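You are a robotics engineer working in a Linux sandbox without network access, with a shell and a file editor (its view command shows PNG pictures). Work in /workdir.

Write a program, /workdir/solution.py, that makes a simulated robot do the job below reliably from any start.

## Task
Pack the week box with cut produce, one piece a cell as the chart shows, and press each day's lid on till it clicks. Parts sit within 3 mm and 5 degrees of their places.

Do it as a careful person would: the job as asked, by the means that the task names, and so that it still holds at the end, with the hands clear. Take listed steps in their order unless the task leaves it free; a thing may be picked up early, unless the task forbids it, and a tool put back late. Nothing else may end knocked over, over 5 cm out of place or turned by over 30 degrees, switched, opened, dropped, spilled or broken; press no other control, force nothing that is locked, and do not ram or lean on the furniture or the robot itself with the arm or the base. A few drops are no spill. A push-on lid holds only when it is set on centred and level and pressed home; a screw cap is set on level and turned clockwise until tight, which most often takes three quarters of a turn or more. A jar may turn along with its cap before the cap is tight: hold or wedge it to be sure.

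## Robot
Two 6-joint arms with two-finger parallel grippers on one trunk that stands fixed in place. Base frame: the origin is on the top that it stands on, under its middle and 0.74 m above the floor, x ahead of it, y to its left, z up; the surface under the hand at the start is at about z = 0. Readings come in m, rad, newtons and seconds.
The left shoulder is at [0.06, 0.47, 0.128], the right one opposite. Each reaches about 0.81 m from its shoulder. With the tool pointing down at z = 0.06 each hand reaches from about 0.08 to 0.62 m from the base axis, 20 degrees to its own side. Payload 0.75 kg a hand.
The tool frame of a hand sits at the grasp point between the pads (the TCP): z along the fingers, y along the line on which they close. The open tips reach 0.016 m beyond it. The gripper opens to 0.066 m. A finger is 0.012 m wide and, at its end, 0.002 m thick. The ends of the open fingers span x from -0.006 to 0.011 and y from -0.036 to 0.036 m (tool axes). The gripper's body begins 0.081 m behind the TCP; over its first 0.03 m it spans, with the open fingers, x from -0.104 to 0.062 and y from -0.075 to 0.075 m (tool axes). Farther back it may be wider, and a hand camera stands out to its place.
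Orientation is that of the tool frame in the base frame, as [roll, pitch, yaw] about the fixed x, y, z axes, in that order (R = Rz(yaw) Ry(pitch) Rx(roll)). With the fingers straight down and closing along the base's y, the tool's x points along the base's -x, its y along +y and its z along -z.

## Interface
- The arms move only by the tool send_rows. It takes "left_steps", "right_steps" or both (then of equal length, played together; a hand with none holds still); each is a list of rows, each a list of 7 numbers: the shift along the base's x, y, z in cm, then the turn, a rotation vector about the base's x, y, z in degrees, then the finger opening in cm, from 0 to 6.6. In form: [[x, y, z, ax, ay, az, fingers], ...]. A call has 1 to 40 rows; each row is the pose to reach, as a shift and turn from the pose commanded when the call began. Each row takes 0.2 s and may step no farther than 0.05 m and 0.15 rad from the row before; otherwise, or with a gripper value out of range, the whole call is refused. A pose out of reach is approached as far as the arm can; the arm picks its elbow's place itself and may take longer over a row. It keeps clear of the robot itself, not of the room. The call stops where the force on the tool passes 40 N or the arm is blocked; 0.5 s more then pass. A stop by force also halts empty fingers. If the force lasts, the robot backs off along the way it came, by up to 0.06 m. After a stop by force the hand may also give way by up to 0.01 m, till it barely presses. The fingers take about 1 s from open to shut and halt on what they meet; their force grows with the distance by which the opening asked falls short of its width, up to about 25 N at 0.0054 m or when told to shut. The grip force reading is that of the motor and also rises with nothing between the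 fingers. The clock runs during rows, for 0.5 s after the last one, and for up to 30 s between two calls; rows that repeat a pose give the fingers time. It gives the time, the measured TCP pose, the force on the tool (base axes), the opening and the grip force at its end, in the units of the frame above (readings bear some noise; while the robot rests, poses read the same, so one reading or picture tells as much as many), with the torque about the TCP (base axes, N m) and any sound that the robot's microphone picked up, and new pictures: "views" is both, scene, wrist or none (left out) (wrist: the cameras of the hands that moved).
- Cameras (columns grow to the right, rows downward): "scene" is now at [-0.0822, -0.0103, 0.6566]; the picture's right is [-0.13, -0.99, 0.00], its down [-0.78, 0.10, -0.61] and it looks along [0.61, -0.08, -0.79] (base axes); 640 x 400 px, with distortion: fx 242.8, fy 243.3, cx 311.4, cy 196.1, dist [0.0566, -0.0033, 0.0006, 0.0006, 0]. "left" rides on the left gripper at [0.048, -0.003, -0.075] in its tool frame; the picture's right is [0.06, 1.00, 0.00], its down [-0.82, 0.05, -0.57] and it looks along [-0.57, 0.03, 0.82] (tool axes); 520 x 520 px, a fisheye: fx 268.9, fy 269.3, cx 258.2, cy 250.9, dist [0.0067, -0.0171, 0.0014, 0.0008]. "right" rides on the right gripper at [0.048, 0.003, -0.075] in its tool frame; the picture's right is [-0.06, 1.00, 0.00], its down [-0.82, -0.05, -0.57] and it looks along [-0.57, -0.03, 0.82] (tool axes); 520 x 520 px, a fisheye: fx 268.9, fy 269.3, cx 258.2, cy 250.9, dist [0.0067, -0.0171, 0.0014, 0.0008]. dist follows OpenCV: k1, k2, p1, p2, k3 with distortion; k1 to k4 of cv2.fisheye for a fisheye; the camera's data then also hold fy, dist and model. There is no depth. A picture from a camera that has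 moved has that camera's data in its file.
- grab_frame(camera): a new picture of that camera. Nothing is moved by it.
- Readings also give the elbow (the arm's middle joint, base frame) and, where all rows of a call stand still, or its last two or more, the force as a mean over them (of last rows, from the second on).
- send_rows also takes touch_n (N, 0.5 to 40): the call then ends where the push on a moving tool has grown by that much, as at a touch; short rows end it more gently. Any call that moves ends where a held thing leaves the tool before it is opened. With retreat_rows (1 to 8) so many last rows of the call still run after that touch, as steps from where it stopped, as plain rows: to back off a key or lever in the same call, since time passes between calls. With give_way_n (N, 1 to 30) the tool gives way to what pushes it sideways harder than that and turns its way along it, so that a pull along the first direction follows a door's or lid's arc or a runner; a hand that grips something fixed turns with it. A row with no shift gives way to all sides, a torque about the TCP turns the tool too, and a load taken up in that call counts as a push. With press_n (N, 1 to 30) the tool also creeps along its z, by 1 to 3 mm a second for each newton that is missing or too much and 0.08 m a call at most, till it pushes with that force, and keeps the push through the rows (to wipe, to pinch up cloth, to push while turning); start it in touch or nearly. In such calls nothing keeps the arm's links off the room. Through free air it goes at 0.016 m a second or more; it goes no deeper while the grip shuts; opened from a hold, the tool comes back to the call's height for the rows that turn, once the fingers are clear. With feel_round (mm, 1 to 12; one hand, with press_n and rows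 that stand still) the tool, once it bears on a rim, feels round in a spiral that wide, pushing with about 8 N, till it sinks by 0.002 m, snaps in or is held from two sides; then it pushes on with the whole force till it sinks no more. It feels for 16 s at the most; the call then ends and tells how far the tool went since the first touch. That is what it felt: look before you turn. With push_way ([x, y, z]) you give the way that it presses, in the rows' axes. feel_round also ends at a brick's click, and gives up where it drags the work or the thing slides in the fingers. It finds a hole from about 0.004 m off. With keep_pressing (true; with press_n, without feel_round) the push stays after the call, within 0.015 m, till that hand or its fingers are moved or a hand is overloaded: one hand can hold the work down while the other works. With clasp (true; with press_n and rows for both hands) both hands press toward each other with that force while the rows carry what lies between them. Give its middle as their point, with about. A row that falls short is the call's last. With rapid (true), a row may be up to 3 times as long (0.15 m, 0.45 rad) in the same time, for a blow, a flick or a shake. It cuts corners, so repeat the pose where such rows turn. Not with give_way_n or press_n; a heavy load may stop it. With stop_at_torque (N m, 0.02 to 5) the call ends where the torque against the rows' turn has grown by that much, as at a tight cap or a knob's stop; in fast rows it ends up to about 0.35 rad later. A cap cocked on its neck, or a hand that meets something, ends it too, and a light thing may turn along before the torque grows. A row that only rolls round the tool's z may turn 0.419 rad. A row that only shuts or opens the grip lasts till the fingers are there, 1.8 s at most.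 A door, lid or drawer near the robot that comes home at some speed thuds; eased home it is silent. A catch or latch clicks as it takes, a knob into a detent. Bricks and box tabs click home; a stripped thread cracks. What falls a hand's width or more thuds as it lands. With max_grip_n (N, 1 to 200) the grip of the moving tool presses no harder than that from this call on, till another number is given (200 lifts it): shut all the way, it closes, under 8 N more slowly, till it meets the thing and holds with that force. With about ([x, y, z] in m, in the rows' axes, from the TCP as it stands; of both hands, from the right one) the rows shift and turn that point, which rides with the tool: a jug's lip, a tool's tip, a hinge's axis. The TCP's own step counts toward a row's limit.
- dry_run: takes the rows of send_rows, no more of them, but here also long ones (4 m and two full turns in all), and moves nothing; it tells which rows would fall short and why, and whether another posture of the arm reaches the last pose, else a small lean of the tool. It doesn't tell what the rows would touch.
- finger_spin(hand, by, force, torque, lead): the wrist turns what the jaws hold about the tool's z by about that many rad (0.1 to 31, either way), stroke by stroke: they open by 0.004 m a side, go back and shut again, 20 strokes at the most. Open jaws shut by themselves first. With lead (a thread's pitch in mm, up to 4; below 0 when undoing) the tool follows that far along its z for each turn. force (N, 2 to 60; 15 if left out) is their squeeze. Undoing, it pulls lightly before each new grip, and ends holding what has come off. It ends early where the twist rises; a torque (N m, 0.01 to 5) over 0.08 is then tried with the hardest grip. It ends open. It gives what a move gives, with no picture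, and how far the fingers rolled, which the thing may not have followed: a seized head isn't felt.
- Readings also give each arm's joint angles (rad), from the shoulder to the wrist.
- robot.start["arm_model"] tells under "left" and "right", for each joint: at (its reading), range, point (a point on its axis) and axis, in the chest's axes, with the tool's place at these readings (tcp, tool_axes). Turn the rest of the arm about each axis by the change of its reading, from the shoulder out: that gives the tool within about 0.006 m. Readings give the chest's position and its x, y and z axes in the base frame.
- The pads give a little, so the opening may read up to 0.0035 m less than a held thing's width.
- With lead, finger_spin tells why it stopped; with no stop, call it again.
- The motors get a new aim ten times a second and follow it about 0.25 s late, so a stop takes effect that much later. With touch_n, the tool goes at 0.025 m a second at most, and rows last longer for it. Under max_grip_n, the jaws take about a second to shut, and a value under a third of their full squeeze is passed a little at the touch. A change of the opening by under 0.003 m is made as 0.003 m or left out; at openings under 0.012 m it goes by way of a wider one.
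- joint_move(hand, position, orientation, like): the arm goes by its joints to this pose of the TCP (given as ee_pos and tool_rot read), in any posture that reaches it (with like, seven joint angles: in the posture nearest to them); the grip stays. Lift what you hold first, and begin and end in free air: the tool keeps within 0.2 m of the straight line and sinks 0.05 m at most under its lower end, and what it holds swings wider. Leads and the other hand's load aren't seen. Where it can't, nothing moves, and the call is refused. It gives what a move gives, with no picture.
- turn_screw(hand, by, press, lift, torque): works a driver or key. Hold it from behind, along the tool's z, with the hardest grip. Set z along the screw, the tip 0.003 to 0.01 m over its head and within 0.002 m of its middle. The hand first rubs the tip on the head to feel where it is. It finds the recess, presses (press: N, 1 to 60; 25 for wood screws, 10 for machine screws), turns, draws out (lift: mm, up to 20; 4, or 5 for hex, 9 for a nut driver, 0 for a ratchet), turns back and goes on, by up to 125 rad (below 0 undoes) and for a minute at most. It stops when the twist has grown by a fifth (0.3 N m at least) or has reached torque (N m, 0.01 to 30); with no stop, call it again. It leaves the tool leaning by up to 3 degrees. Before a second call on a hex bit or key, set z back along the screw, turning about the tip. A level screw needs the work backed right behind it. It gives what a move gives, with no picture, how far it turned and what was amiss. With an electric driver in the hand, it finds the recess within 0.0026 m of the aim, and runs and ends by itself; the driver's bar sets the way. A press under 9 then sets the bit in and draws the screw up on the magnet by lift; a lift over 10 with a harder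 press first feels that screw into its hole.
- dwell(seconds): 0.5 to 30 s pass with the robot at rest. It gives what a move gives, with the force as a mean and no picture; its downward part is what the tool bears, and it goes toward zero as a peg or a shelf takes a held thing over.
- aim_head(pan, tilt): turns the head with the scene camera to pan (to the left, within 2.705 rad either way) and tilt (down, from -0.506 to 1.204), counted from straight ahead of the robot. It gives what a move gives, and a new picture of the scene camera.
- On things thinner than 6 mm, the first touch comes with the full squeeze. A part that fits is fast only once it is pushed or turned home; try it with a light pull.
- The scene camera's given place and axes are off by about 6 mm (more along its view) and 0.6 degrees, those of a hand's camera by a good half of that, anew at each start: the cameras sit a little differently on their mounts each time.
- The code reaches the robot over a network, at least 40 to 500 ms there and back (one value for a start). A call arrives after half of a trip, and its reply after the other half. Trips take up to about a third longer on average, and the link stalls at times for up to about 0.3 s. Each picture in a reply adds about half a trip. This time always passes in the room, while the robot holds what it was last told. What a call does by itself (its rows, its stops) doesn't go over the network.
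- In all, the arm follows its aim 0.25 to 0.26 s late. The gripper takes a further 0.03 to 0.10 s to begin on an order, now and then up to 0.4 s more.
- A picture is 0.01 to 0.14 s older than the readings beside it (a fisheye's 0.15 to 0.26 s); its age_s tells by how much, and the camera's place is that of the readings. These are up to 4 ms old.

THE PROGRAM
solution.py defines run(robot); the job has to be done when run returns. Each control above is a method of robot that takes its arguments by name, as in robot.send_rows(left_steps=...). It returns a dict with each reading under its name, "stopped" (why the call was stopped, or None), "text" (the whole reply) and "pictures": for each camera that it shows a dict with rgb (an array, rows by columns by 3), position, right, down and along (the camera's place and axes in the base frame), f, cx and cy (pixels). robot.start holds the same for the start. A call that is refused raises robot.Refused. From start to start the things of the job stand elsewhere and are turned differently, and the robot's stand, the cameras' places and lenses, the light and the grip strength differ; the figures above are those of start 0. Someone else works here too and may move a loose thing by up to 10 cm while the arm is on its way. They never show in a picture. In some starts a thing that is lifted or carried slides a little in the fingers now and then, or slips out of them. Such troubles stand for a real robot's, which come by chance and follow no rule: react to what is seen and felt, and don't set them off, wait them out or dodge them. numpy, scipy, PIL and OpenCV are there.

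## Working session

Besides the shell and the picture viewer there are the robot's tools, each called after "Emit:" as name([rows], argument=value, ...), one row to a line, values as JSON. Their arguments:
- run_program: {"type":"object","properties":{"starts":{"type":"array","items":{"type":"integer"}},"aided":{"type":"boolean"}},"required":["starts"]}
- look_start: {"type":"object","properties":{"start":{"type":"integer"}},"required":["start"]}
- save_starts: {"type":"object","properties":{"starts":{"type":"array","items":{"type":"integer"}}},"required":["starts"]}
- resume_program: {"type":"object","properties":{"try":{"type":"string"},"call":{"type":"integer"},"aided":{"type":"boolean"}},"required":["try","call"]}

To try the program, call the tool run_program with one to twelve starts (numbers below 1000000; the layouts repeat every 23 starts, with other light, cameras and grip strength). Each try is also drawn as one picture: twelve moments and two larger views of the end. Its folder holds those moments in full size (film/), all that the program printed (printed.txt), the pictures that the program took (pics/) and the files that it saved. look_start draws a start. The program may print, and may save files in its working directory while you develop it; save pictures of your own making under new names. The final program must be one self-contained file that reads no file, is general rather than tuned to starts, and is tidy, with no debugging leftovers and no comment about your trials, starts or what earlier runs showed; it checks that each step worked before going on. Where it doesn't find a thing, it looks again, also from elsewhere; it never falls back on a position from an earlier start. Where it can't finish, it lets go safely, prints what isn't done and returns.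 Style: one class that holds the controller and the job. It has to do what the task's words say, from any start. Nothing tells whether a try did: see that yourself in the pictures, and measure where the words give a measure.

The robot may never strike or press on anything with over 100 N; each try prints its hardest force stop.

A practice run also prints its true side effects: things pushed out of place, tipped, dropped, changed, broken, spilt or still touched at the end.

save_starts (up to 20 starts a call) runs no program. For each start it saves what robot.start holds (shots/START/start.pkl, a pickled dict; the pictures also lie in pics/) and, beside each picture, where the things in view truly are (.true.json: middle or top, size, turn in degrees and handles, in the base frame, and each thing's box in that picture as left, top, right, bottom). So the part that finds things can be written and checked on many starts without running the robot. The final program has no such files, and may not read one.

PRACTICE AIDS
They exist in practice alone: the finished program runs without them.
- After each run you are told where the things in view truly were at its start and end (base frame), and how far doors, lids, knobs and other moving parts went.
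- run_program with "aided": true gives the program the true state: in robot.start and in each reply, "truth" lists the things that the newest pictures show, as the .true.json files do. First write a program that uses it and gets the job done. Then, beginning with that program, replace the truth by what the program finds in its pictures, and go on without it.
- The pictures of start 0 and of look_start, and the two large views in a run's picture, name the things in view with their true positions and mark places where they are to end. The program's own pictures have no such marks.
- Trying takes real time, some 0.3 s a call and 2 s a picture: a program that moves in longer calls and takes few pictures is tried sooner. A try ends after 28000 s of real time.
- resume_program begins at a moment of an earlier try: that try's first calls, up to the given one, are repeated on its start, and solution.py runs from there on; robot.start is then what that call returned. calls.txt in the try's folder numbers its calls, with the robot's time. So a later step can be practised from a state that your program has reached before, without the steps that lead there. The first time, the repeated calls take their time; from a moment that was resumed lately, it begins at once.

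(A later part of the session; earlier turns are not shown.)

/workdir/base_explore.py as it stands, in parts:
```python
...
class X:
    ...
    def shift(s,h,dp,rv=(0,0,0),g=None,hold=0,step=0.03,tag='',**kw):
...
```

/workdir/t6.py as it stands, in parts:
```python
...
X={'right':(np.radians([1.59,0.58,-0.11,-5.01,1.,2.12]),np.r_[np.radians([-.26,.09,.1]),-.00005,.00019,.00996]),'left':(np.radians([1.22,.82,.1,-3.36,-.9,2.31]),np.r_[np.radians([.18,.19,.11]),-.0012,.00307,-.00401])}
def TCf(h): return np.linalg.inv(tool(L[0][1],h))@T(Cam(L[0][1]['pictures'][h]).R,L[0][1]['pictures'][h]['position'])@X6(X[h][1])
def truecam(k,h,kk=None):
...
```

View /workdir/v/a.png

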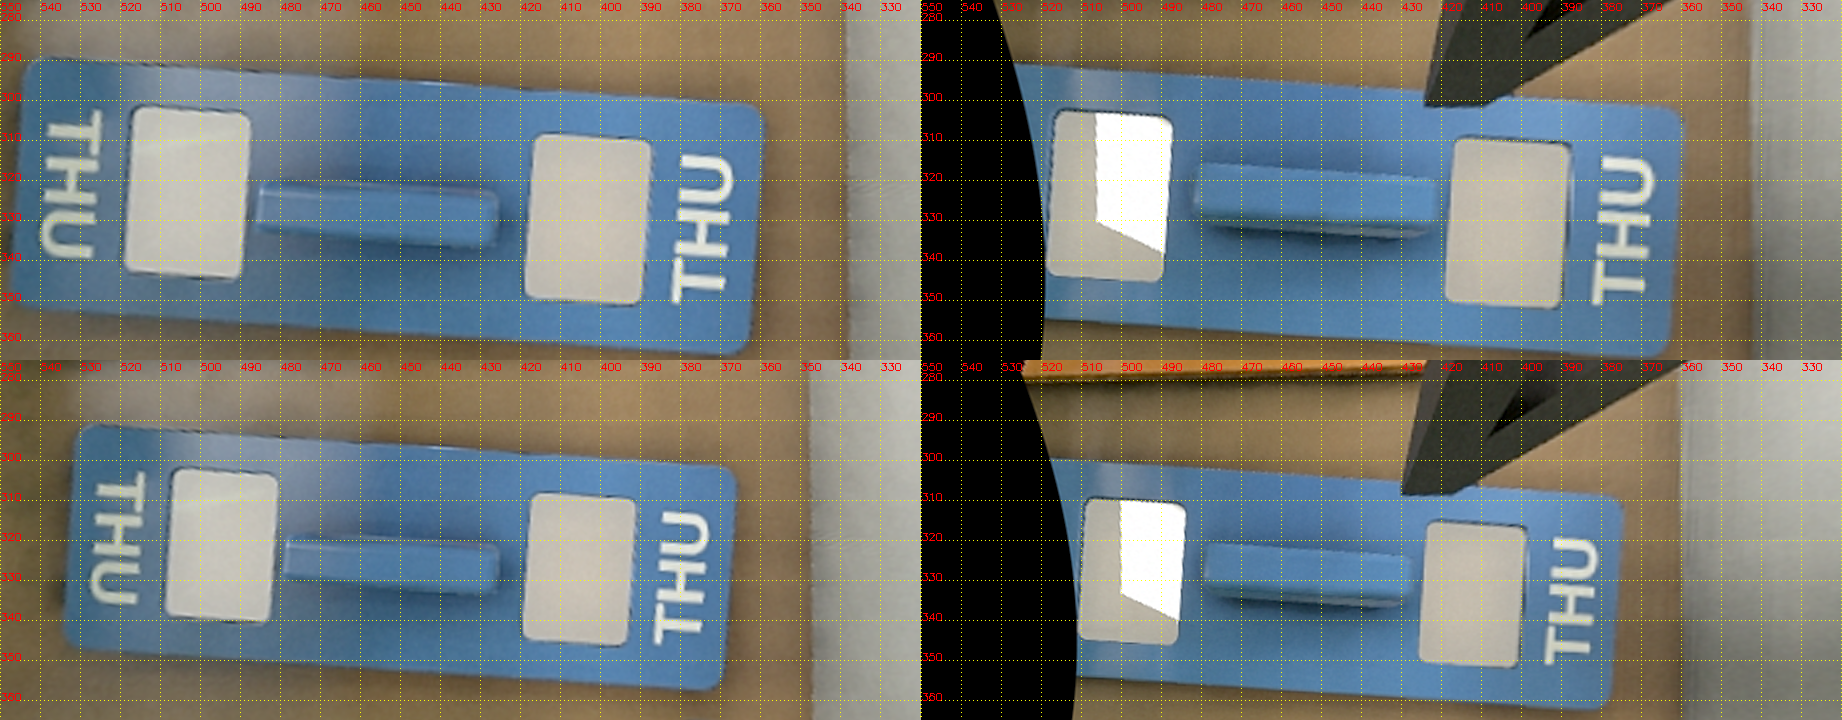

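```bash
mkdir -p /workdir/src && cd /workdir/src && cat > a_head.py <<'E'
"""Packs the week box as its chart shows and presses each day's lid on.

The arms' readings are some millimetres and degrees off, so the program calibrates both arms and
hand cameras against the box, and goes on doing so with each picture. Every thing is looked at from
nearby just before it is taken. Neither arm spans both the whole tray and the whole box: where no
one hand can do a transfer, the piece is set down on a free spot of the tray for the other hand.

Units are m and rad. A pose is a 4 x 4 matrix in the base frame. A hand's pose is that of the point
between its fingertips, with the tool's axes.
"""
from types import SimpleNamespace

import cv2
import numpy as np
from scipy.optimize import linear_sum_assignment
from scipy.spatial.transform import Rotation

rad = np.radians

# The robot.
HANDS = ("left", "right")
JOINTS = [0, 1, 3, 4, 5, 6]                         # the six of the seven readings that move
FINGERTIP = np.array([0.003, 0.0, 0.016])           # in the tool frame
FULL_OPENING = 0.066
SERVO_BIAS = rad([0.1, -0.4, 0.35, -0.15, -1.1, 0.4])       # command less reading, before learning
SERVO_SLACK = rad([0.1, 0.65, 0.45, 0.15, 0.15, 0.15])      # half the band in which a joint sticks
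SHOULDER_SAG = rad(-2.6)                            # per m of reach
ARM_DOUBT = np.r_[rad([2, 1.5, 1.5, 4, 3, 3]), rad([0.35] * 3), 0.003, 0.003, 0.005]
ARM_DRIFT = np.r_[rad([0.02, 0.03, 0.03, 0.04, 0.05, 0.04]), np.zeros(6)]
PICTURE_DOUBT = np.r_[rad([0.1] * 3), [0.0004] * 3]

# The box. Its frame lies under the middle of the cells, x to the back and y towards Monday.
DAYS = ("Monday", "Tuesday", "Wednesday", "Thursday", "Friday")
DAY_HUES = (0, 28, 125, 212, 278)                   # degrees: labels, lids and chart columns
ROWS = ("front", "middle", "back")
DAY_PITCH, ROW_PITCH, CELL_HALF = 0.066, 0.061, 0.029
BOX_OUTLINE = (-0.1167, 0.0947, -0.1658, 0.1658)
BOX_LABEL = (-0.1142, -0.0967, -0.0251, 0.0251)
BOX_TOP, DIVIDER_TOP, CELL_FLOOR = 0.060, 0.053, 0.003

# A lid. Its frame lies under the middle of its plug, x along it.
LID_OUTLINE = (-0.093, 0.093, -0.0315, 0.0315)
LID_WINDOW = (0.035, 0.065, -0.021, 0.021)
LID_PLUG, LID_PLATE, LID_HANDLE = 0.006, 0.009, 0.028
HANDLE_WIDTH = 0.012


class GiveUp(Exception):
    """A step can't be done."""


# ---------------------------------------------------------------- geometry

def pose(rotation=np.eye(3), position=(0, 0, 0)):
    result = np.eye(4)
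    result[:3, :3], result[:3, 3] = rotation, position
    return result


def turn(vector):
    return cv2.Rodrigues(np.array(vector, float))[0]


def twist(six):
    """The pose with this rotation vector and shift."""
    return pose(turn(six[:3]), six[3:6])


def flat(x, y, yaw, z=0.0):
    return pose(turn([0, 0, yaw]), [x, y, z])


def shifted(frame, x=0.0, y=0.0, z=0.0):
    return pose(frame[:3, :3], frame[:3, 3] + [x, y, z])


def apply(frame, points):
    return np.asarray(points) @ frame[:3, :3].T + frame[:3, 3]


def inverse(frame):
    return pose(frame[:3, :3].T, -frame[:3, :3].T @ frame[:3, 3])


def difference(a, b):
    """The turn and shift, in base axes, that take pose b to pose a."""
    return np.r_[Rotation.from_matrix(a[:3, :3] @ b[:3, :3].T).as_rotvec(), a[:3, 3] - b[:3, 3]]


def yaw_of(frame):
    return np.arctan2(frame[1, 0], frame[0, 0])


def wrap(angle, period=2 * np.pi):
    return (angle + period / 2) % period - period / 2


def orthonormal(columns):
    u, _, vt = np.linalg.svd(np.array(columns, float).T)
    return u @ vt


def hand_pose(position, heading, tilt=0.0):
    """Fingers down, closing across the heading, their tips leaning towards it by tilt."""
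    return pose(turn([0, 0, heading]) @ turn([0, -tilt, 0]) @ np.diag([-1.0, 1.0, -1.0]), position)


def forward(arm, angles):
    """The hand's pose at these joint angles, and its Jacobian."""
    frame, axes, points = np.eye(4), [], []
    for axis, point, angle in zip(arm.axes, arm.points, angles - arm.zero):
        axes.append(frame[:3, :3] @ axis)
        points.append(apply(frame, point))
        rotation = turn(axis * angle)
        frame = frame @ pose(rotation, point - rotation @ point)
    frame = frame @ arm.home
    return frame, np.hstack([axes, np.cross(axes, frame[:3, 3] - np.array(points))]).T


def backward(arm, goal, seed):
    """The joint angles near seed that give this pose, or None."""
    angles = np.array(seed, float)
    for _ in range(40):
        frame, jacobian = forward(arm, angles)
        error = difference(goal, frame)
        if np.abs(error).max() < 1e-5:
            return angles
        step = np.linalg.solve(jacobian.T @ jacobian + 1e-6 * np.eye(6), jacobian.T @ error)
        angles += step / max(1.0, np.abs(step).max() / 0.4)
    return None


# ---------------------------------------------------------------- pictures

def make_view(picture, frame=None):
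    """A picture with its lens, its camera's pose and a mask of the pixels that show the room."""
    if frame is None:
        frame = pose(orthonormal([picture[k] for k in ("right", "down", "along")]), picture["position"])
    view = SimpleNamespace(
        rgb=np.ascontiguousarray(picture["rgb"]), frame=frame, dist=np.array(picture["dist"]),
        focal=np.array([picture["f"], picture["fy"]]), centre=np.array([picture["cx"], picture["cy"]]),
        fisheye=picture["model"] == "fisheye")
    view.log = cv2.GaussianBlur(np.log(view.rgb.astype(np.float32) + 40), (0, 0), 0.7)
    view.mask = np.zeros(view.rgb.shape[:2], np.float32)
    view.mask[3:-3, 3:-3] = 1
    if view.fisheye:
        rows, columns = np.indices(view.mask.shape)
        view.mask *= np.hypot(columns - view.centre[0], rows - view.centre[1]) < view.focal[0]
    view.lens_mask = view.mask.copy()
    return view


def lens(view, points):
    """The pixels of points given in the camera's frame."""
    k = view.dist
    if view.fisheye:
        radius = np.hypot(points[..., 0], points[..., 1]) + 1e-12
        angle = np.minimum(np.arctan2(radius, points[..., 2]), 1.6)
        a2 = angle * angle
        bent = angle * (1 + a2 * (k[0] + a2 * (k[1] + a2 * (k[2] + a2 * k[3]))))
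        return points[..., :2] * (bent / radius)[..., None] * view.focal + view.centre
    x, y = (np.clip(points[..., i] / np.maximum(points[..., 2], 1e-3), -2, 2) for i in (0, 1))
    r2 = x * x + y * y
    gain = 1 + r2 * (k[0] + r2 * (k[1] + r2 * k[4]))
    bent = np.stack([x * gain + 2 * k[2] * x * y + k[3] * (r2 + 2 * x * x),
                     y * gain + k[2] * (r2 + 2 * y * y) + 2 * k[3] * x * y], -1)
    return bent * view.focal + view.centre


def project(view, points):
    return lens(view, apply(inverse(view.frame), points))


def sample(image, pixels):
    """The image's values at an array of pixels; zero outside it."""
    grid = pixels.astype(np.float32).reshape(len(pixels), -1, 2)
    return cv2.remap(image, grid, None, cv2.INTER_LINEAR).reshape(pixels.shape[:-1] + image.shape[2:])


def plane_points(bounds, step, z=0.0):
    x, y = np.meshgrid(np.arange(bounds[0], bounds[1] + step / 2, step),
                       np.arange(bounds[2], bounds[3] + step / 2, step), indexing="ij")
    return np.stack([x, y, np.full_like(x, z)], -1)


def hide(view, points):
    """Masks what lies behind the hull of these points, given in the camera's frame."""
    hull = cv2.convexHull(np.int32(lens(view, points).reshape(-1, 2)))
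    cv2.fillConvexPoly(view.mask, hull, 0)
    cv2.polylines(view.mask, [hull], True, 0, 5)


def hue_and_saturation(rgb):
    hsv = cv2.cvtColor(np.float32(rgb).reshape(len(rgb), -1, 3) / 255, cv2.COLOR_RGB2HSV).reshape(rgb.shape)
    return hsv[..., 0], hsv[..., 1]


def day_colours(rgb):
    """How much each pixel looks like each day's colour, from 0 to 1."""
    hue, saturation = hue_and_saturation(rgb)
    return [np.exp(-0.5 * (wrap(hue - own, 360) / width) ** 2) * np.clip((saturation - 0.1) / 0.3, 0, 1)
            for own, width in zip(DAY_HUES, (12, 12, 25, 20, 25))]


def scan(view, images, templates, bounds, step, frames, reach):
    """Slides templates, drawn over bounds, along the xy plane of each frame by up to reach.

    Gives the best score and the pose at which it was met."""
    area = np.array(bounds) + np.array([-1, 1, -1, 1]) * np.ceil(np.repeat(reach, 2) / step) * step
    points, best = plane_points(area, step), (-np.inf, None)
    images = [np.float32(image * view.mask) for image in images]
    for frame in frames:
        pixels = project(view, apply(frame, points))
        scores = sum(cv2.matchTemplate(sample(image, pixels), np.float32(template), cv2.TM_CCORR)
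                     for image, template in zip(images, templates))
        if scores.max() > best[0]:
            i, j = np.unravel_index(scores.argmax(), scores.shape)
            best = scores.max(), frame @ flat(area[0] - bounds[0] + i * step, area[2] - bounds[2] + j * step, 0)
    return best


def inside(points, bounds, margin=0.0):
    return ((points[..., 0] > bounds[0] - margin) & (points[..., 0] < bounds[1] + margin)
            & (points[..., 1] > bounds[2] - margin) & (points[..., 1] < bounds[3] + margin))


def balanced(plus, minus):
    """A template that gives the mean over one region less that over another."""
    return plus / plus.sum() - minus / minus.sum()


# ---------------------------------------------------------------- edge models
# An edge model is an array [point, (place, direction along the edge, towards its darker side), xyz].

def edge(start, end, darker, step=0.004):
    start, end = np.array(start, float), np.array(end, float)
    length = np.linalg.norm(end - start)
    return np.array([[place, (end - start) / length, darker]
                     for place in np.linspace(start, end, max(2, int(length / step) + 1))])


def rectangle(bounds, z, outward, corner, y=0.0, step=0.004):
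    x0, x1, y0, y1 = np.array(bounds) + [0, 0, y, y]
    return np.concatenate([
        edge((x0, y0 + corner, z), (x0, y1 - corner, z), (-outward, 0, 0), step),
        edge((x1, y0 + corner, z), (x1, y1 - corner, z), (outward, 0, 0), step),
        edge((x0 + corner, y0, z), (x1 - corner, y0, z), (0, -outward, 0), step),
        edge((x0 + corner, y1, z), (x1 - corner, y1, z), (0, outward, 0), step)])


def day_y(day):
    return (2 - day) * DAY_PITCH


def box_edges(open_days):
    parts = [rectangle(BOX_OUTLINE, BOX_TOP, 1, 0.006)]
    parts += [rectangle(BOX_LABEL, BOX_TOP, -1, 0.002, day_y(day), 0.003) for day in range(len(DAYS))]
    for y in map(day_y, open_days):
        parts.append(rectangle((-0.09, 0.09, -CELL_HALF, CELL_HALF), BOX_TOP, -1, 0.005, y))
        for middle in (-ROW_PITCH / 2, ROW_PITCH / 2):
            for side in (-1, 1):
                x = middle + side * 0.00155
                parts.append(edge((x, y - 0.02, DIVIDER_TOP), (x, y + 0.02, DIVIDER_TOP), (side, 0, 0)))
    return np.concatenate(parts)


def lid_edges():
    window = rectangle(LID_WINDOW, LID_PLATE, 1, 0.004, step=0.003)
    return np.concatenate([rectangle(LID_OUTLINE, LID_PLATE, 1, 0.006, step=0.003), window, window * [-1, 1, 1]])


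def finger_lines(opening, side, z):
    """A finger's two outlines in the hand's camera, at z behind its tip, in the hand's frame."""
    z = np.asarray(z, float)
    return (np.stack([-0.0041 - 0.367 * z, side * (opening / 2 - 0.0001 + 0.103 * z), -z], -1),
            np.stack([0.0057 + 0.198 * z, side * (opening / 2 + 0.002 + 0.44 * z), -z], -1))


def finger_edges(opening):
    parts = []
    for side in (-1, 1):
        far, near = finger_lines(opening, side, [0.004, 0.041, 0.056])
        tip = side * opening / 2
        parts += [edge(far[0], far[2], (1, 0, 0), 0.0025), edge(near[0], near[1], (-1, 0, 0), 0.0025),
                  edge((-0.0025, tip, 0.0002), (0.0035, tip, 0.0002), (0, 0, -1), 0.0008)]
    return np.concatenate(parts)


def seek_edges(view, image, mask, model, frame, span):
    """Seeks a model's edges across their expected places; frame is the model's pose in the camera.

    In a grey image an edge must darken the model's way, in a colour image it may be any change.
    Gives, per point, the offset in pixels, the edge's strength, whether it is in view, and how the
    offset changes with a twist of the model in its own frame."""
    places = model[:, 0]
    pixels = lens(view, apply(frame, places))
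    slopes = np.stack([lens(view, apply(frame, places + 1e-5 * axis)) - pixels for axis in np.eye(3)], -1) / 1e-5
    along, darker = (np.einsum("nij,nj->ni", slopes, model[:, k]) for k in (1, 2))
    across = np.stack([along[:, 1], -along[:, 0]], 1) / (np.linalg.norm(along, axis=1, keepdims=True) + 1e-9)
    across *= np.where((across * darker).sum(1) < 0, -1, 1)[:, None]
    steps = np.arange(-np.ceil(2.5 * span) - 1, np.ceil(2.5 * span) + 1.1, 0.5)
    line = pixels[:, None] + steps[None, :, None] * across[:, None]
    profile = sample(image, line)
    change = profile[:, :-2] - profile[:, 2:]
    if change.ndim == 3:
        change = np.sqrt((change ** 2).mean(2))
    steps, shown = steps[2:-2], sample(mask, line)[:, 2:-2] > 0.99
    before, here, after = change[:, :-2], change[:, 1:-1], change[:, 2:]
    peak = (here >= before) & (here > after) & shown
    best = np.argmax(peak * np.minimum(here, 0.2) * np.exp(-0.5 * (steps / span) ** 2), axis=1)
    a, b, c, found = (array[np.arange(len(best)), best] for array in (before, here, after, peak))
    offsets = steps[best] + 0.5 * np.clip(0.5 * (a - c) / np.minimum(a - 2 * b + c, -1e-6), -1, 1)
    in_view = shown[:, len(steps) // 2]
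    gradient = np.einsum("ni,nij->nj", across, slopes)
    return (offsets, found * in_view * np.clip((b - 0.015) / 0.06, 0, 1), in_view,
            np.hstack([np.cross(places, gradient), gradient]))


def align(view, parts, place, mean, covariance, spans):
    """Fits parameters, with this prior, so that the parts' edges lie on those of the picture.

    parts are (image, mask, edge model); place(parameters) gives their poses in the camera. Gives the
    parameters, their covariance, and for each part how many points lie on an edge and are in view."""
    values, prior = np.array(mean, float), np.linalg.inv(covariance)
    for span in spans:
        frames = place(values)
        nudged = [place(values + 1e-6 * unit) for unit in np.eye(len(values))]
        found = []
        for k, (part, frame) in enumerate(zip(parts, frames)):
            offsets, strength, in_view, slopes = seek_edges(view, *part, frame, span)
            changes = np.array([inverse(frame) @ other[k] for other in nudged])
            chain = changes[:, [2, 0, 1, 0, 1, 2], [1, 2, 0, 3, 3, 3]].T / 1e-6
            found.append((offsets, strength, in_view, slopes @ chain, np.full(len(offsets), k)))
        offsets, strength, in_view, jacobian, owner = map(np.concatenate, zip(*found))
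        step = np.zeros(len(values))
        for softness in (0.7, 0.7, 0.6, 0.5, 0.4, 0.35, 0.35):
            weights = strength / (1 + ((offsets - jacobian @ step) / (span * softness)) ** 2) ** 2
            weights = weights / max(1.0, span / 2) ** 2
            information = jacobian.T @ (jacobian * weights[:, None]) + prior
            step = np.linalg.solve(information, jacobian.T @ (weights * offsets) - prior @ (values - mean))
        values += step
    on_edge = strength * (np.abs(offsets - jacobian @ step) < 1.2)
    support = [(on_edge[owner == k].sum(), in_view[owner == k].sum()) for k in range(len(parts))]
    return values, np.linalg.inv(information), support


def scan_for_box(view, around, reach, yaws):
    """The box's rough pose, by its white top, darker cells and coloured labels."""
    step = 0.003
    bounds = np.array(BOX_OUTLINE) + [-0.009, 0.009, -0.009, 0.009]
    points = plane_points(bounds, step)
    columns = [inside(points - [0, day_y(day), 0], (-0.09, 0.09, -CELL_HALF, CELL_HALF)) for day in range(len(DAYS))]
    labels = [inside(points - [0, day_y(day), 0], BOX_LABEL) for day in range(len(DAYS))]
    top = inside(points, BOX_OUTLINE) & ~np.any(columns + labels, axis=0)
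    beside = (cv2.dilate(np.uint8(top), np.ones((5, 5))) > 0) & ~top
    white = view.log.min(2)
    contrast = np.clip((white - cv2.GaussianBlur(white, (0, 0), 8)) / 0.15, -1, 1)
    templates = [balanced(top, beside)] + [0.15 * balanced(label, top) for label in labels]
    frames = [around @ flat(0, 0, yaw, BOX_TOP) for yaw in yaws]
    score, frame = scan(view, [contrast] + day_colours(view.rgb), templates, bounds, step, frames, reach)
    return score, shifted(frame, z=-BOX_TOP)

E
cat > c_robot.py <<'E'

class WeekBoxJob:
    """Controls the robot and does the job."""

    def __init__(self, robot):
        self.robot = robot
        self.reading = robot.start
        self.arms = {hand: self.make_arm(hand) for hand in HANDS}
        # What is being calibrated: per arm six joint offsets and the camera's mount, then the box's x, y, yaw.
        self.state = np.zeros(27)
        self.doubt = np.diag(np.r_[ARM_DOUBT, ARM_DOUBT, 0.02, 0.02, 0.05] ** 2)
        self.chart = {}         # (day, row): kind of piece
        self.packed = set()     # (day, row)
        self.closed = set()     # days
        self.pieces = []        # the pieces outside the box, as last seen
        self.spots = []         # places on the tray where a piece may be set down
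        self.lids = {}          # day: the lid's pose, as last seen

    # ------------------------------------------------------------ arms

    def make_arm(self, hand):
        start = self.robot.start
        model = start["arm_model"][hand]
        chest = pose(orthonormal(start["chest axes"]), start["chest position"])
        axes = np.array(model["axis"])[JOINTS] @ chest[:3, :3].T
        arm = SimpleNamespace(
            axes=axes / np.linalg.norm(axes, axis=1, keepdims=True),
            points=apply(chest, np.array(model["point"])[JOINTS]),
            zero=np.array(model["at"])[JOINTS], limits=np.array(model["range"])[JOINTS],
            home=chest @ pose(orthonormal(model["tool_axes"]), model["tcp"]) @ pose(position=FINGERTIP),
            bias=SERVO_BIAS.copy(), slack=SERVO_SLACK.copy(), opening=FULL_OPENING, load=None,
            first=12 * HANDS.index(hand))
        arm.camera = inverse(self.read_pose(hand)) @ make_view(start["pictures"][hand]).frame
        arm.command = self.command_for(arm, self.read_angles(hand, arm))
        return arm

    def read_pose(self, hand):
        rotation = Rotation.from_euler("xyz", self.reading[hand + "_tool_rot"]).as_matrix()
        return pose(rotation, self.reading[hand + "_ee_pos"]) @ pose(position=FINGERTIP)

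    def read_angles(self, hand, arm=None):
        rounded = np.array(self.reading[hand + "_joint angles"])[JOINTS]
        angles = backward(arm or self.arms[hand], self.read_pose(hand), rounded)
        return rounded if angles is None or np.abs(angles - rounded).max() > 0.01 else angles

    def offsets(self, hand):
        return self.state[self.arms[hand].first:][:6]

    def where(self, hand):
        """The hand's true pose."""
        return forward(self.arms[hand], self.read_angles(hand) + self.offsets(hand))[0]

    def width(self, hand):
        return self.reading[hand + "_grip_width"]

    @staticmethod
    def command_for(arm, angles):
        """The pose to command for the tool so that the motors rest at these angles."""
        reach = np.linalg.norm(forward(arm, angles)[0][:2, 3] - arm.points[1, :2])
        sag = np.array([0, SHOULDER_SAG * (reach - 0.41), 0, 0, 0, 0])
        return forward(arm, angles + arm.bias + sag)[0] @ pose(position=-FINGERTIP)

    def posture(self, hand, goal):
        """The joint angles for this pose, or None where it is out of easy reach."""
        arm = self.arms[hand]
        wrist = apply(goal @ inverse(arm.home), arm.points[4])
        out = wrist - arm.points[1]
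        stretch = np.linalg.norm(np.diff(arm.points[[1, 2, 4]], axis=0), axis=1).sum()
        if np.linalg.norm(out) > stretch - 0.018:
            return None
        was = arm.points[4] - arm.points[1]
        swing = wrap(np.arctan2(out[1], out[0]) - np.arctan2(was[1], was[0]))
        seed = arm.zero.copy()
        seed[0] += swing * arm.axes[0, 2]
        seed[5] = wrap(seed[5] + (yaw_of(goal) - yaw_of(arm.home) - swing) * np.sign(arm.axes[5, 2]))
        angles = backward(arm, goal, seed)
        if angles is None or (angles < arm.limits[:, 0] + 0.2).any() or (angles > arm.limits[:, 1] - 0.2).any():
            return None
        return angles

    def send(self, hand, commands, **options):
        """Plays commanded tool poses, one a row. True unless the call was stopped."""
        arm = self.arms[hand]
        for first in range(0, len(commands), 40):
            steps = [difference(command, arm.command) for command in commands[first:first + 40]]
            rows = [np.r_[100 * step[3:], np.degrees(step[:3]), 100 * arm.opening].tolist() for step in steps]
            last = first + 40 >= len(commands)
            chosen = {name: value for name, value in options.items() if last or name != "views"}
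            self.reading = self.robot.send_rows(**{hand + "_steps": rows}, **chosen)
            arm.command = commands[first + len(rows) - 1]
            if self.reading["stopped"]:
                arm.command = self.command_for(arm, self.read_angles(hand))
                return False
        return True

    def move(self, hand, *goals, step=0.03, opening=None, **options):
        """Goes through these poses in straight lines, taking up each joint's slack on the way."""
        arm, offsets = self.arms[hand], self.offsets(hand)
        if opening is not None:
            arm.opening = min(opening, FULL_OPENING)
        angles, start = self.read_angles(hand), self.where(hand)
        direction, commands = np.zeros(6), []
        for goal in goals:
            way = difference(goal, start)
            count = int(max(np.linalg.norm(way[3:]) / step, np.linalg.norm(way[:3]) / 0.085)) + 1
            for part in np.arange(1, count + 1)[:, None] / count * way:
                reached = backward(arm, pose(turn(part[:3]) @ start[:3, :3], start[:3, 3] + part[3:]), angles + offsets)
                if reached is None:
                    raise GiveUp(f"the {hand} hand can't reach {goal[:3, 3].round(3)}")
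                change = reached - offsets - angles
                direction = np.where(np.abs(change) > rad(0.08) / count, np.sign(change), direction)
                angles = reached - offsets
                commands.append(self.command_for(arm, angles + arm.slack * direction))
            start = goal
        commands += [commands[-1], commands[-1], self.command_for(arm, angles)]
        if not self.send(hand, commands, **options):
            return False
        miss = np.clip(angles - self.read_angles(hand), -rad(1), rad(1)) * np.abs(direction)
        arm.bias += 0.5 * miss
        arm.slack = np.clip(arm.slack + 0.08 * miss * direction, 0.3 * SERVO_SLACK, 2 * SERVO_SLACK)
        return True

    def settle(self, hand, goal, within=0.0015, tries=5):
        """Corrects the hand's place until it is that near the goal."""
        for _ in range(tries):
            error = difference(goal, self.where(hand))
            if np.linalg.norm(error[3:] * [1, 1, 0.6]) < within and np.linalg.norm(error[:3]) < within / 0.13:
                return True
            if not self.move(hand, goal):
                return False
        return False

    def set_fingers(self, hand, opening, rows=6, **options):
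        arm = self.arms[hand]
        arm.opening = min(opening, FULL_OPENING)
        return self.send(hand, [arm.command] * rows, **options)

    # ------------------------------------------------------------ calibration

    @property
    def box(self):
        return flat(*self.state[24:])

    def doubt_box(self, guess):
        """Starts the box's place afresh from a guess."""
        self.state[24:] = guess[0, 3], guess[1, 3], yaw_of(guess)
        self.doubt[24:, :] = self.doubt[:, 24:] = 0
        self.doubt[24:, 24:] = np.diag([0.02, 0.02, 0.06]) ** 2

    def hand_view(self, hand):
        """A new picture of the hand's camera at its calibrated pose, with fingers and load masked."""
        arm = self.arms[hand]
        mount = arm.camera @ twist(self.state[arm.first + 6:])
        view = make_view(self.robot.grab_frame(camera=hand)["pictures"][hand], self.where(hand) @ mount)
        view.hand, view.mount = hand, mount
        depths = np.linspace(0, 0.075, 12)
        for side in (-1, 1):
            far, near = finger_lines(self.width(hand), side, depths)
            for k in range(len(depths) - 1):
                hide(view, apply(inverse(mount), np.vstack([far[k:k + 2], near[k:k + 2]])))
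        view.open_mask = view.mask.copy()
        if arm.load is not None:
            hide(view, apply(inverse(mount), arm.load))
        return view

    def fit_box(self, view, spans, guess=None, fingers=False):
        """Refines the calibration and the box's place from a view. Gives the fit without keeping it."""
        hand = view.hand
        arm, angles = self.arms[hand], self.read_angles(hand)
        own = np.r_[arm.first:arm.first + 12, 24:27]
        covariance = np.diag(np.r_[np.zeros(15), PICTURE_DOUBT] ** 2)
        covariance[:15, :15] = self.doubt[np.ix_(own, own)] + np.diag(np.r_[ARM_DRIFT, 0.0002, 0.0002, 0.001] ** 2)
        mean = np.r_[self.state[own], np.zeros(6)]

        def camera(values):
            return forward(arm, angles + values[:6])[0] @ twist(values[15:]) @ arm.camera @ twist(values[6:12])

        def place(values):
            return inverse(camera(values)) @ flat(*values[12:15]), inverse(arm.camera @ twist(values[6:12]))

        parts = [(view.log.min(2), view.mask, box_edges(set(range(len(DAYS))) - self.closed))]
        if fingers:
            parts.append((view.log.max(2), view.lens_mask, finger_edges(self.width(hand))))
        values, posterior, support = align(view, parts, place, mean, covariance, spans, guess)
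        on_edge, in_view = support[0]
        return SimpleNamespace(own=own, prior=covariance[:15, :15], values=values[:15], posterior=posterior[:15, :15],
                               frame=camera(values), in_view=in_view, share=on_edge / max(in_view, 1),
                               surprise=(values - mean) @ np.linalg.solve(covariance, values - mean))

    def keep_fit(self, view, fit):
        self.doubt[np.ix_(fit.own, fit.own)] = fit.prior
        gain = self.doubt[:, fit.own] @ np.linalg.inv(fit.prior)
        self.state += gain @ (fit.values - self.state[fit.own])
        self.doubt -= gain @ (fit.prior - fit.posterior) @ gain.T
        view.frame = fit.frame
E
python3 - <<'E'
s=open('a_head.py').read()
s=s.replace('''def align(view, parts, place, mean, covariance, spans):''','''def align(view, parts, place, mean, covariance, spans, guess=None):''')
s=s.replace('''    values, prior = np.array(mean, float), np.linalg.inv(covariance)
''','''    values, prior = np.array(mean if guess is None else guess, float), np.linalg.inv(covariance)
''')
open('a_head.py','w').write(s)
E
cd /workdir; cat > t9.py <<'E'
import sys,time,pickle,json
exec(open('src/a_head.py').read())
for i in range(0,40):
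    d=pickle.load(open(f'shots/{i}/start.pkl','rb')); b=json.load(open(f'shots/{i}/pics/000_scene.true.json'))['things'][0]
    B=flat(*b['centre'][:2],rad(b['yaw']+90))@flat(.0113,0,0); out=[]
    for c in ('scene','right'):
        v=make_view(d['pictures'][c]); t=time.time()
        s,F=scan_for_box(v,flat(.33,-.05,0),(.2,.35),rad(np.arange(-30,31,3)))
        out.append('%s %.2f %s %.0f %.1fs'%(c,s,((F-B)[:2,3]*1000).round(),np.degrees(yaw_of(F)-yaw_of(B)),time.time()-t))
    if i%3==0 or abs((F-B)[:2,3]).max()>.035: print(i,*out)
E
python3 t9.py
```

```text
0 scene 0.87 [-5.  1.] 2 0.4s right 0.86 [4. 9.] -4 0.4s
2 scene 0.84 [4. 2.] 2 0.3s right 0.55 [  4. -54.] -1 0.3s
3 scene 0.99 [-7.  1.] -1 0.3s right 0.92 [-26.  15.] 2 0.4s
6 scene 0.92 [-3.  4.] -1 0.4s right 1.17 [0. 4.] -1 0.5s
7 scene 1.00 [ 2. -2.] -1 0.4s right 0.69 [  8. -88.] 5 0.5s
9 scene 1.07 [-8.  7.] 0 0.4s right 1.06 [13. -1.] 3 0.5s
12 scene 1.12 [-1.  0.] 0 0.3s right 1.05 [  8. -22.] 0 0.3s
15 scene 0.99 [-1. -1.] -2 0.4s right 1.10 [-4. -1.] -2 0.3s
18 scene 1.11 [-9. 17.] 0 0.4s right 1.09 [-15.  -4.] 0 0.4s
21 scene 1.17 [ 8. -2.] 1 0.5s right 1.33 [-4. -5.] -2 0.5s
24 scene 1.14 [-8.  0.] 2 0.4s right 0.66 [ 16. -25.] -1 0.3s
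25 scene 0.96 [10.  6.] -1 0.4s right 0.56 [  4. -57.] -1 0.5s
27 scene 1.04 [-13.   1.] 0 0.4s right 0.53 [ -6. -48.] -6 0.5s
30 scene 0.95 [14. -4.] -1 0.3s right 0.28 [-13. -88.] 5 0.4s
33 scene 1.17 [-4.  6.] 0 0.5s right 0.65 [11.  9.] 0 0.5s
36 scene 1.16 [-2.  5.] -1 0.4s right 0.77 [-11.   2.] -1 0.3s
38 scene 1.08 [ 2. 15.] 1 0.3s right 0.64 [  1. -60.] 1 0.3s
39 scene 0.95 [  6. -13.] 1 0.3s right 1.02 [-5.  2.] 4 0.3s
```

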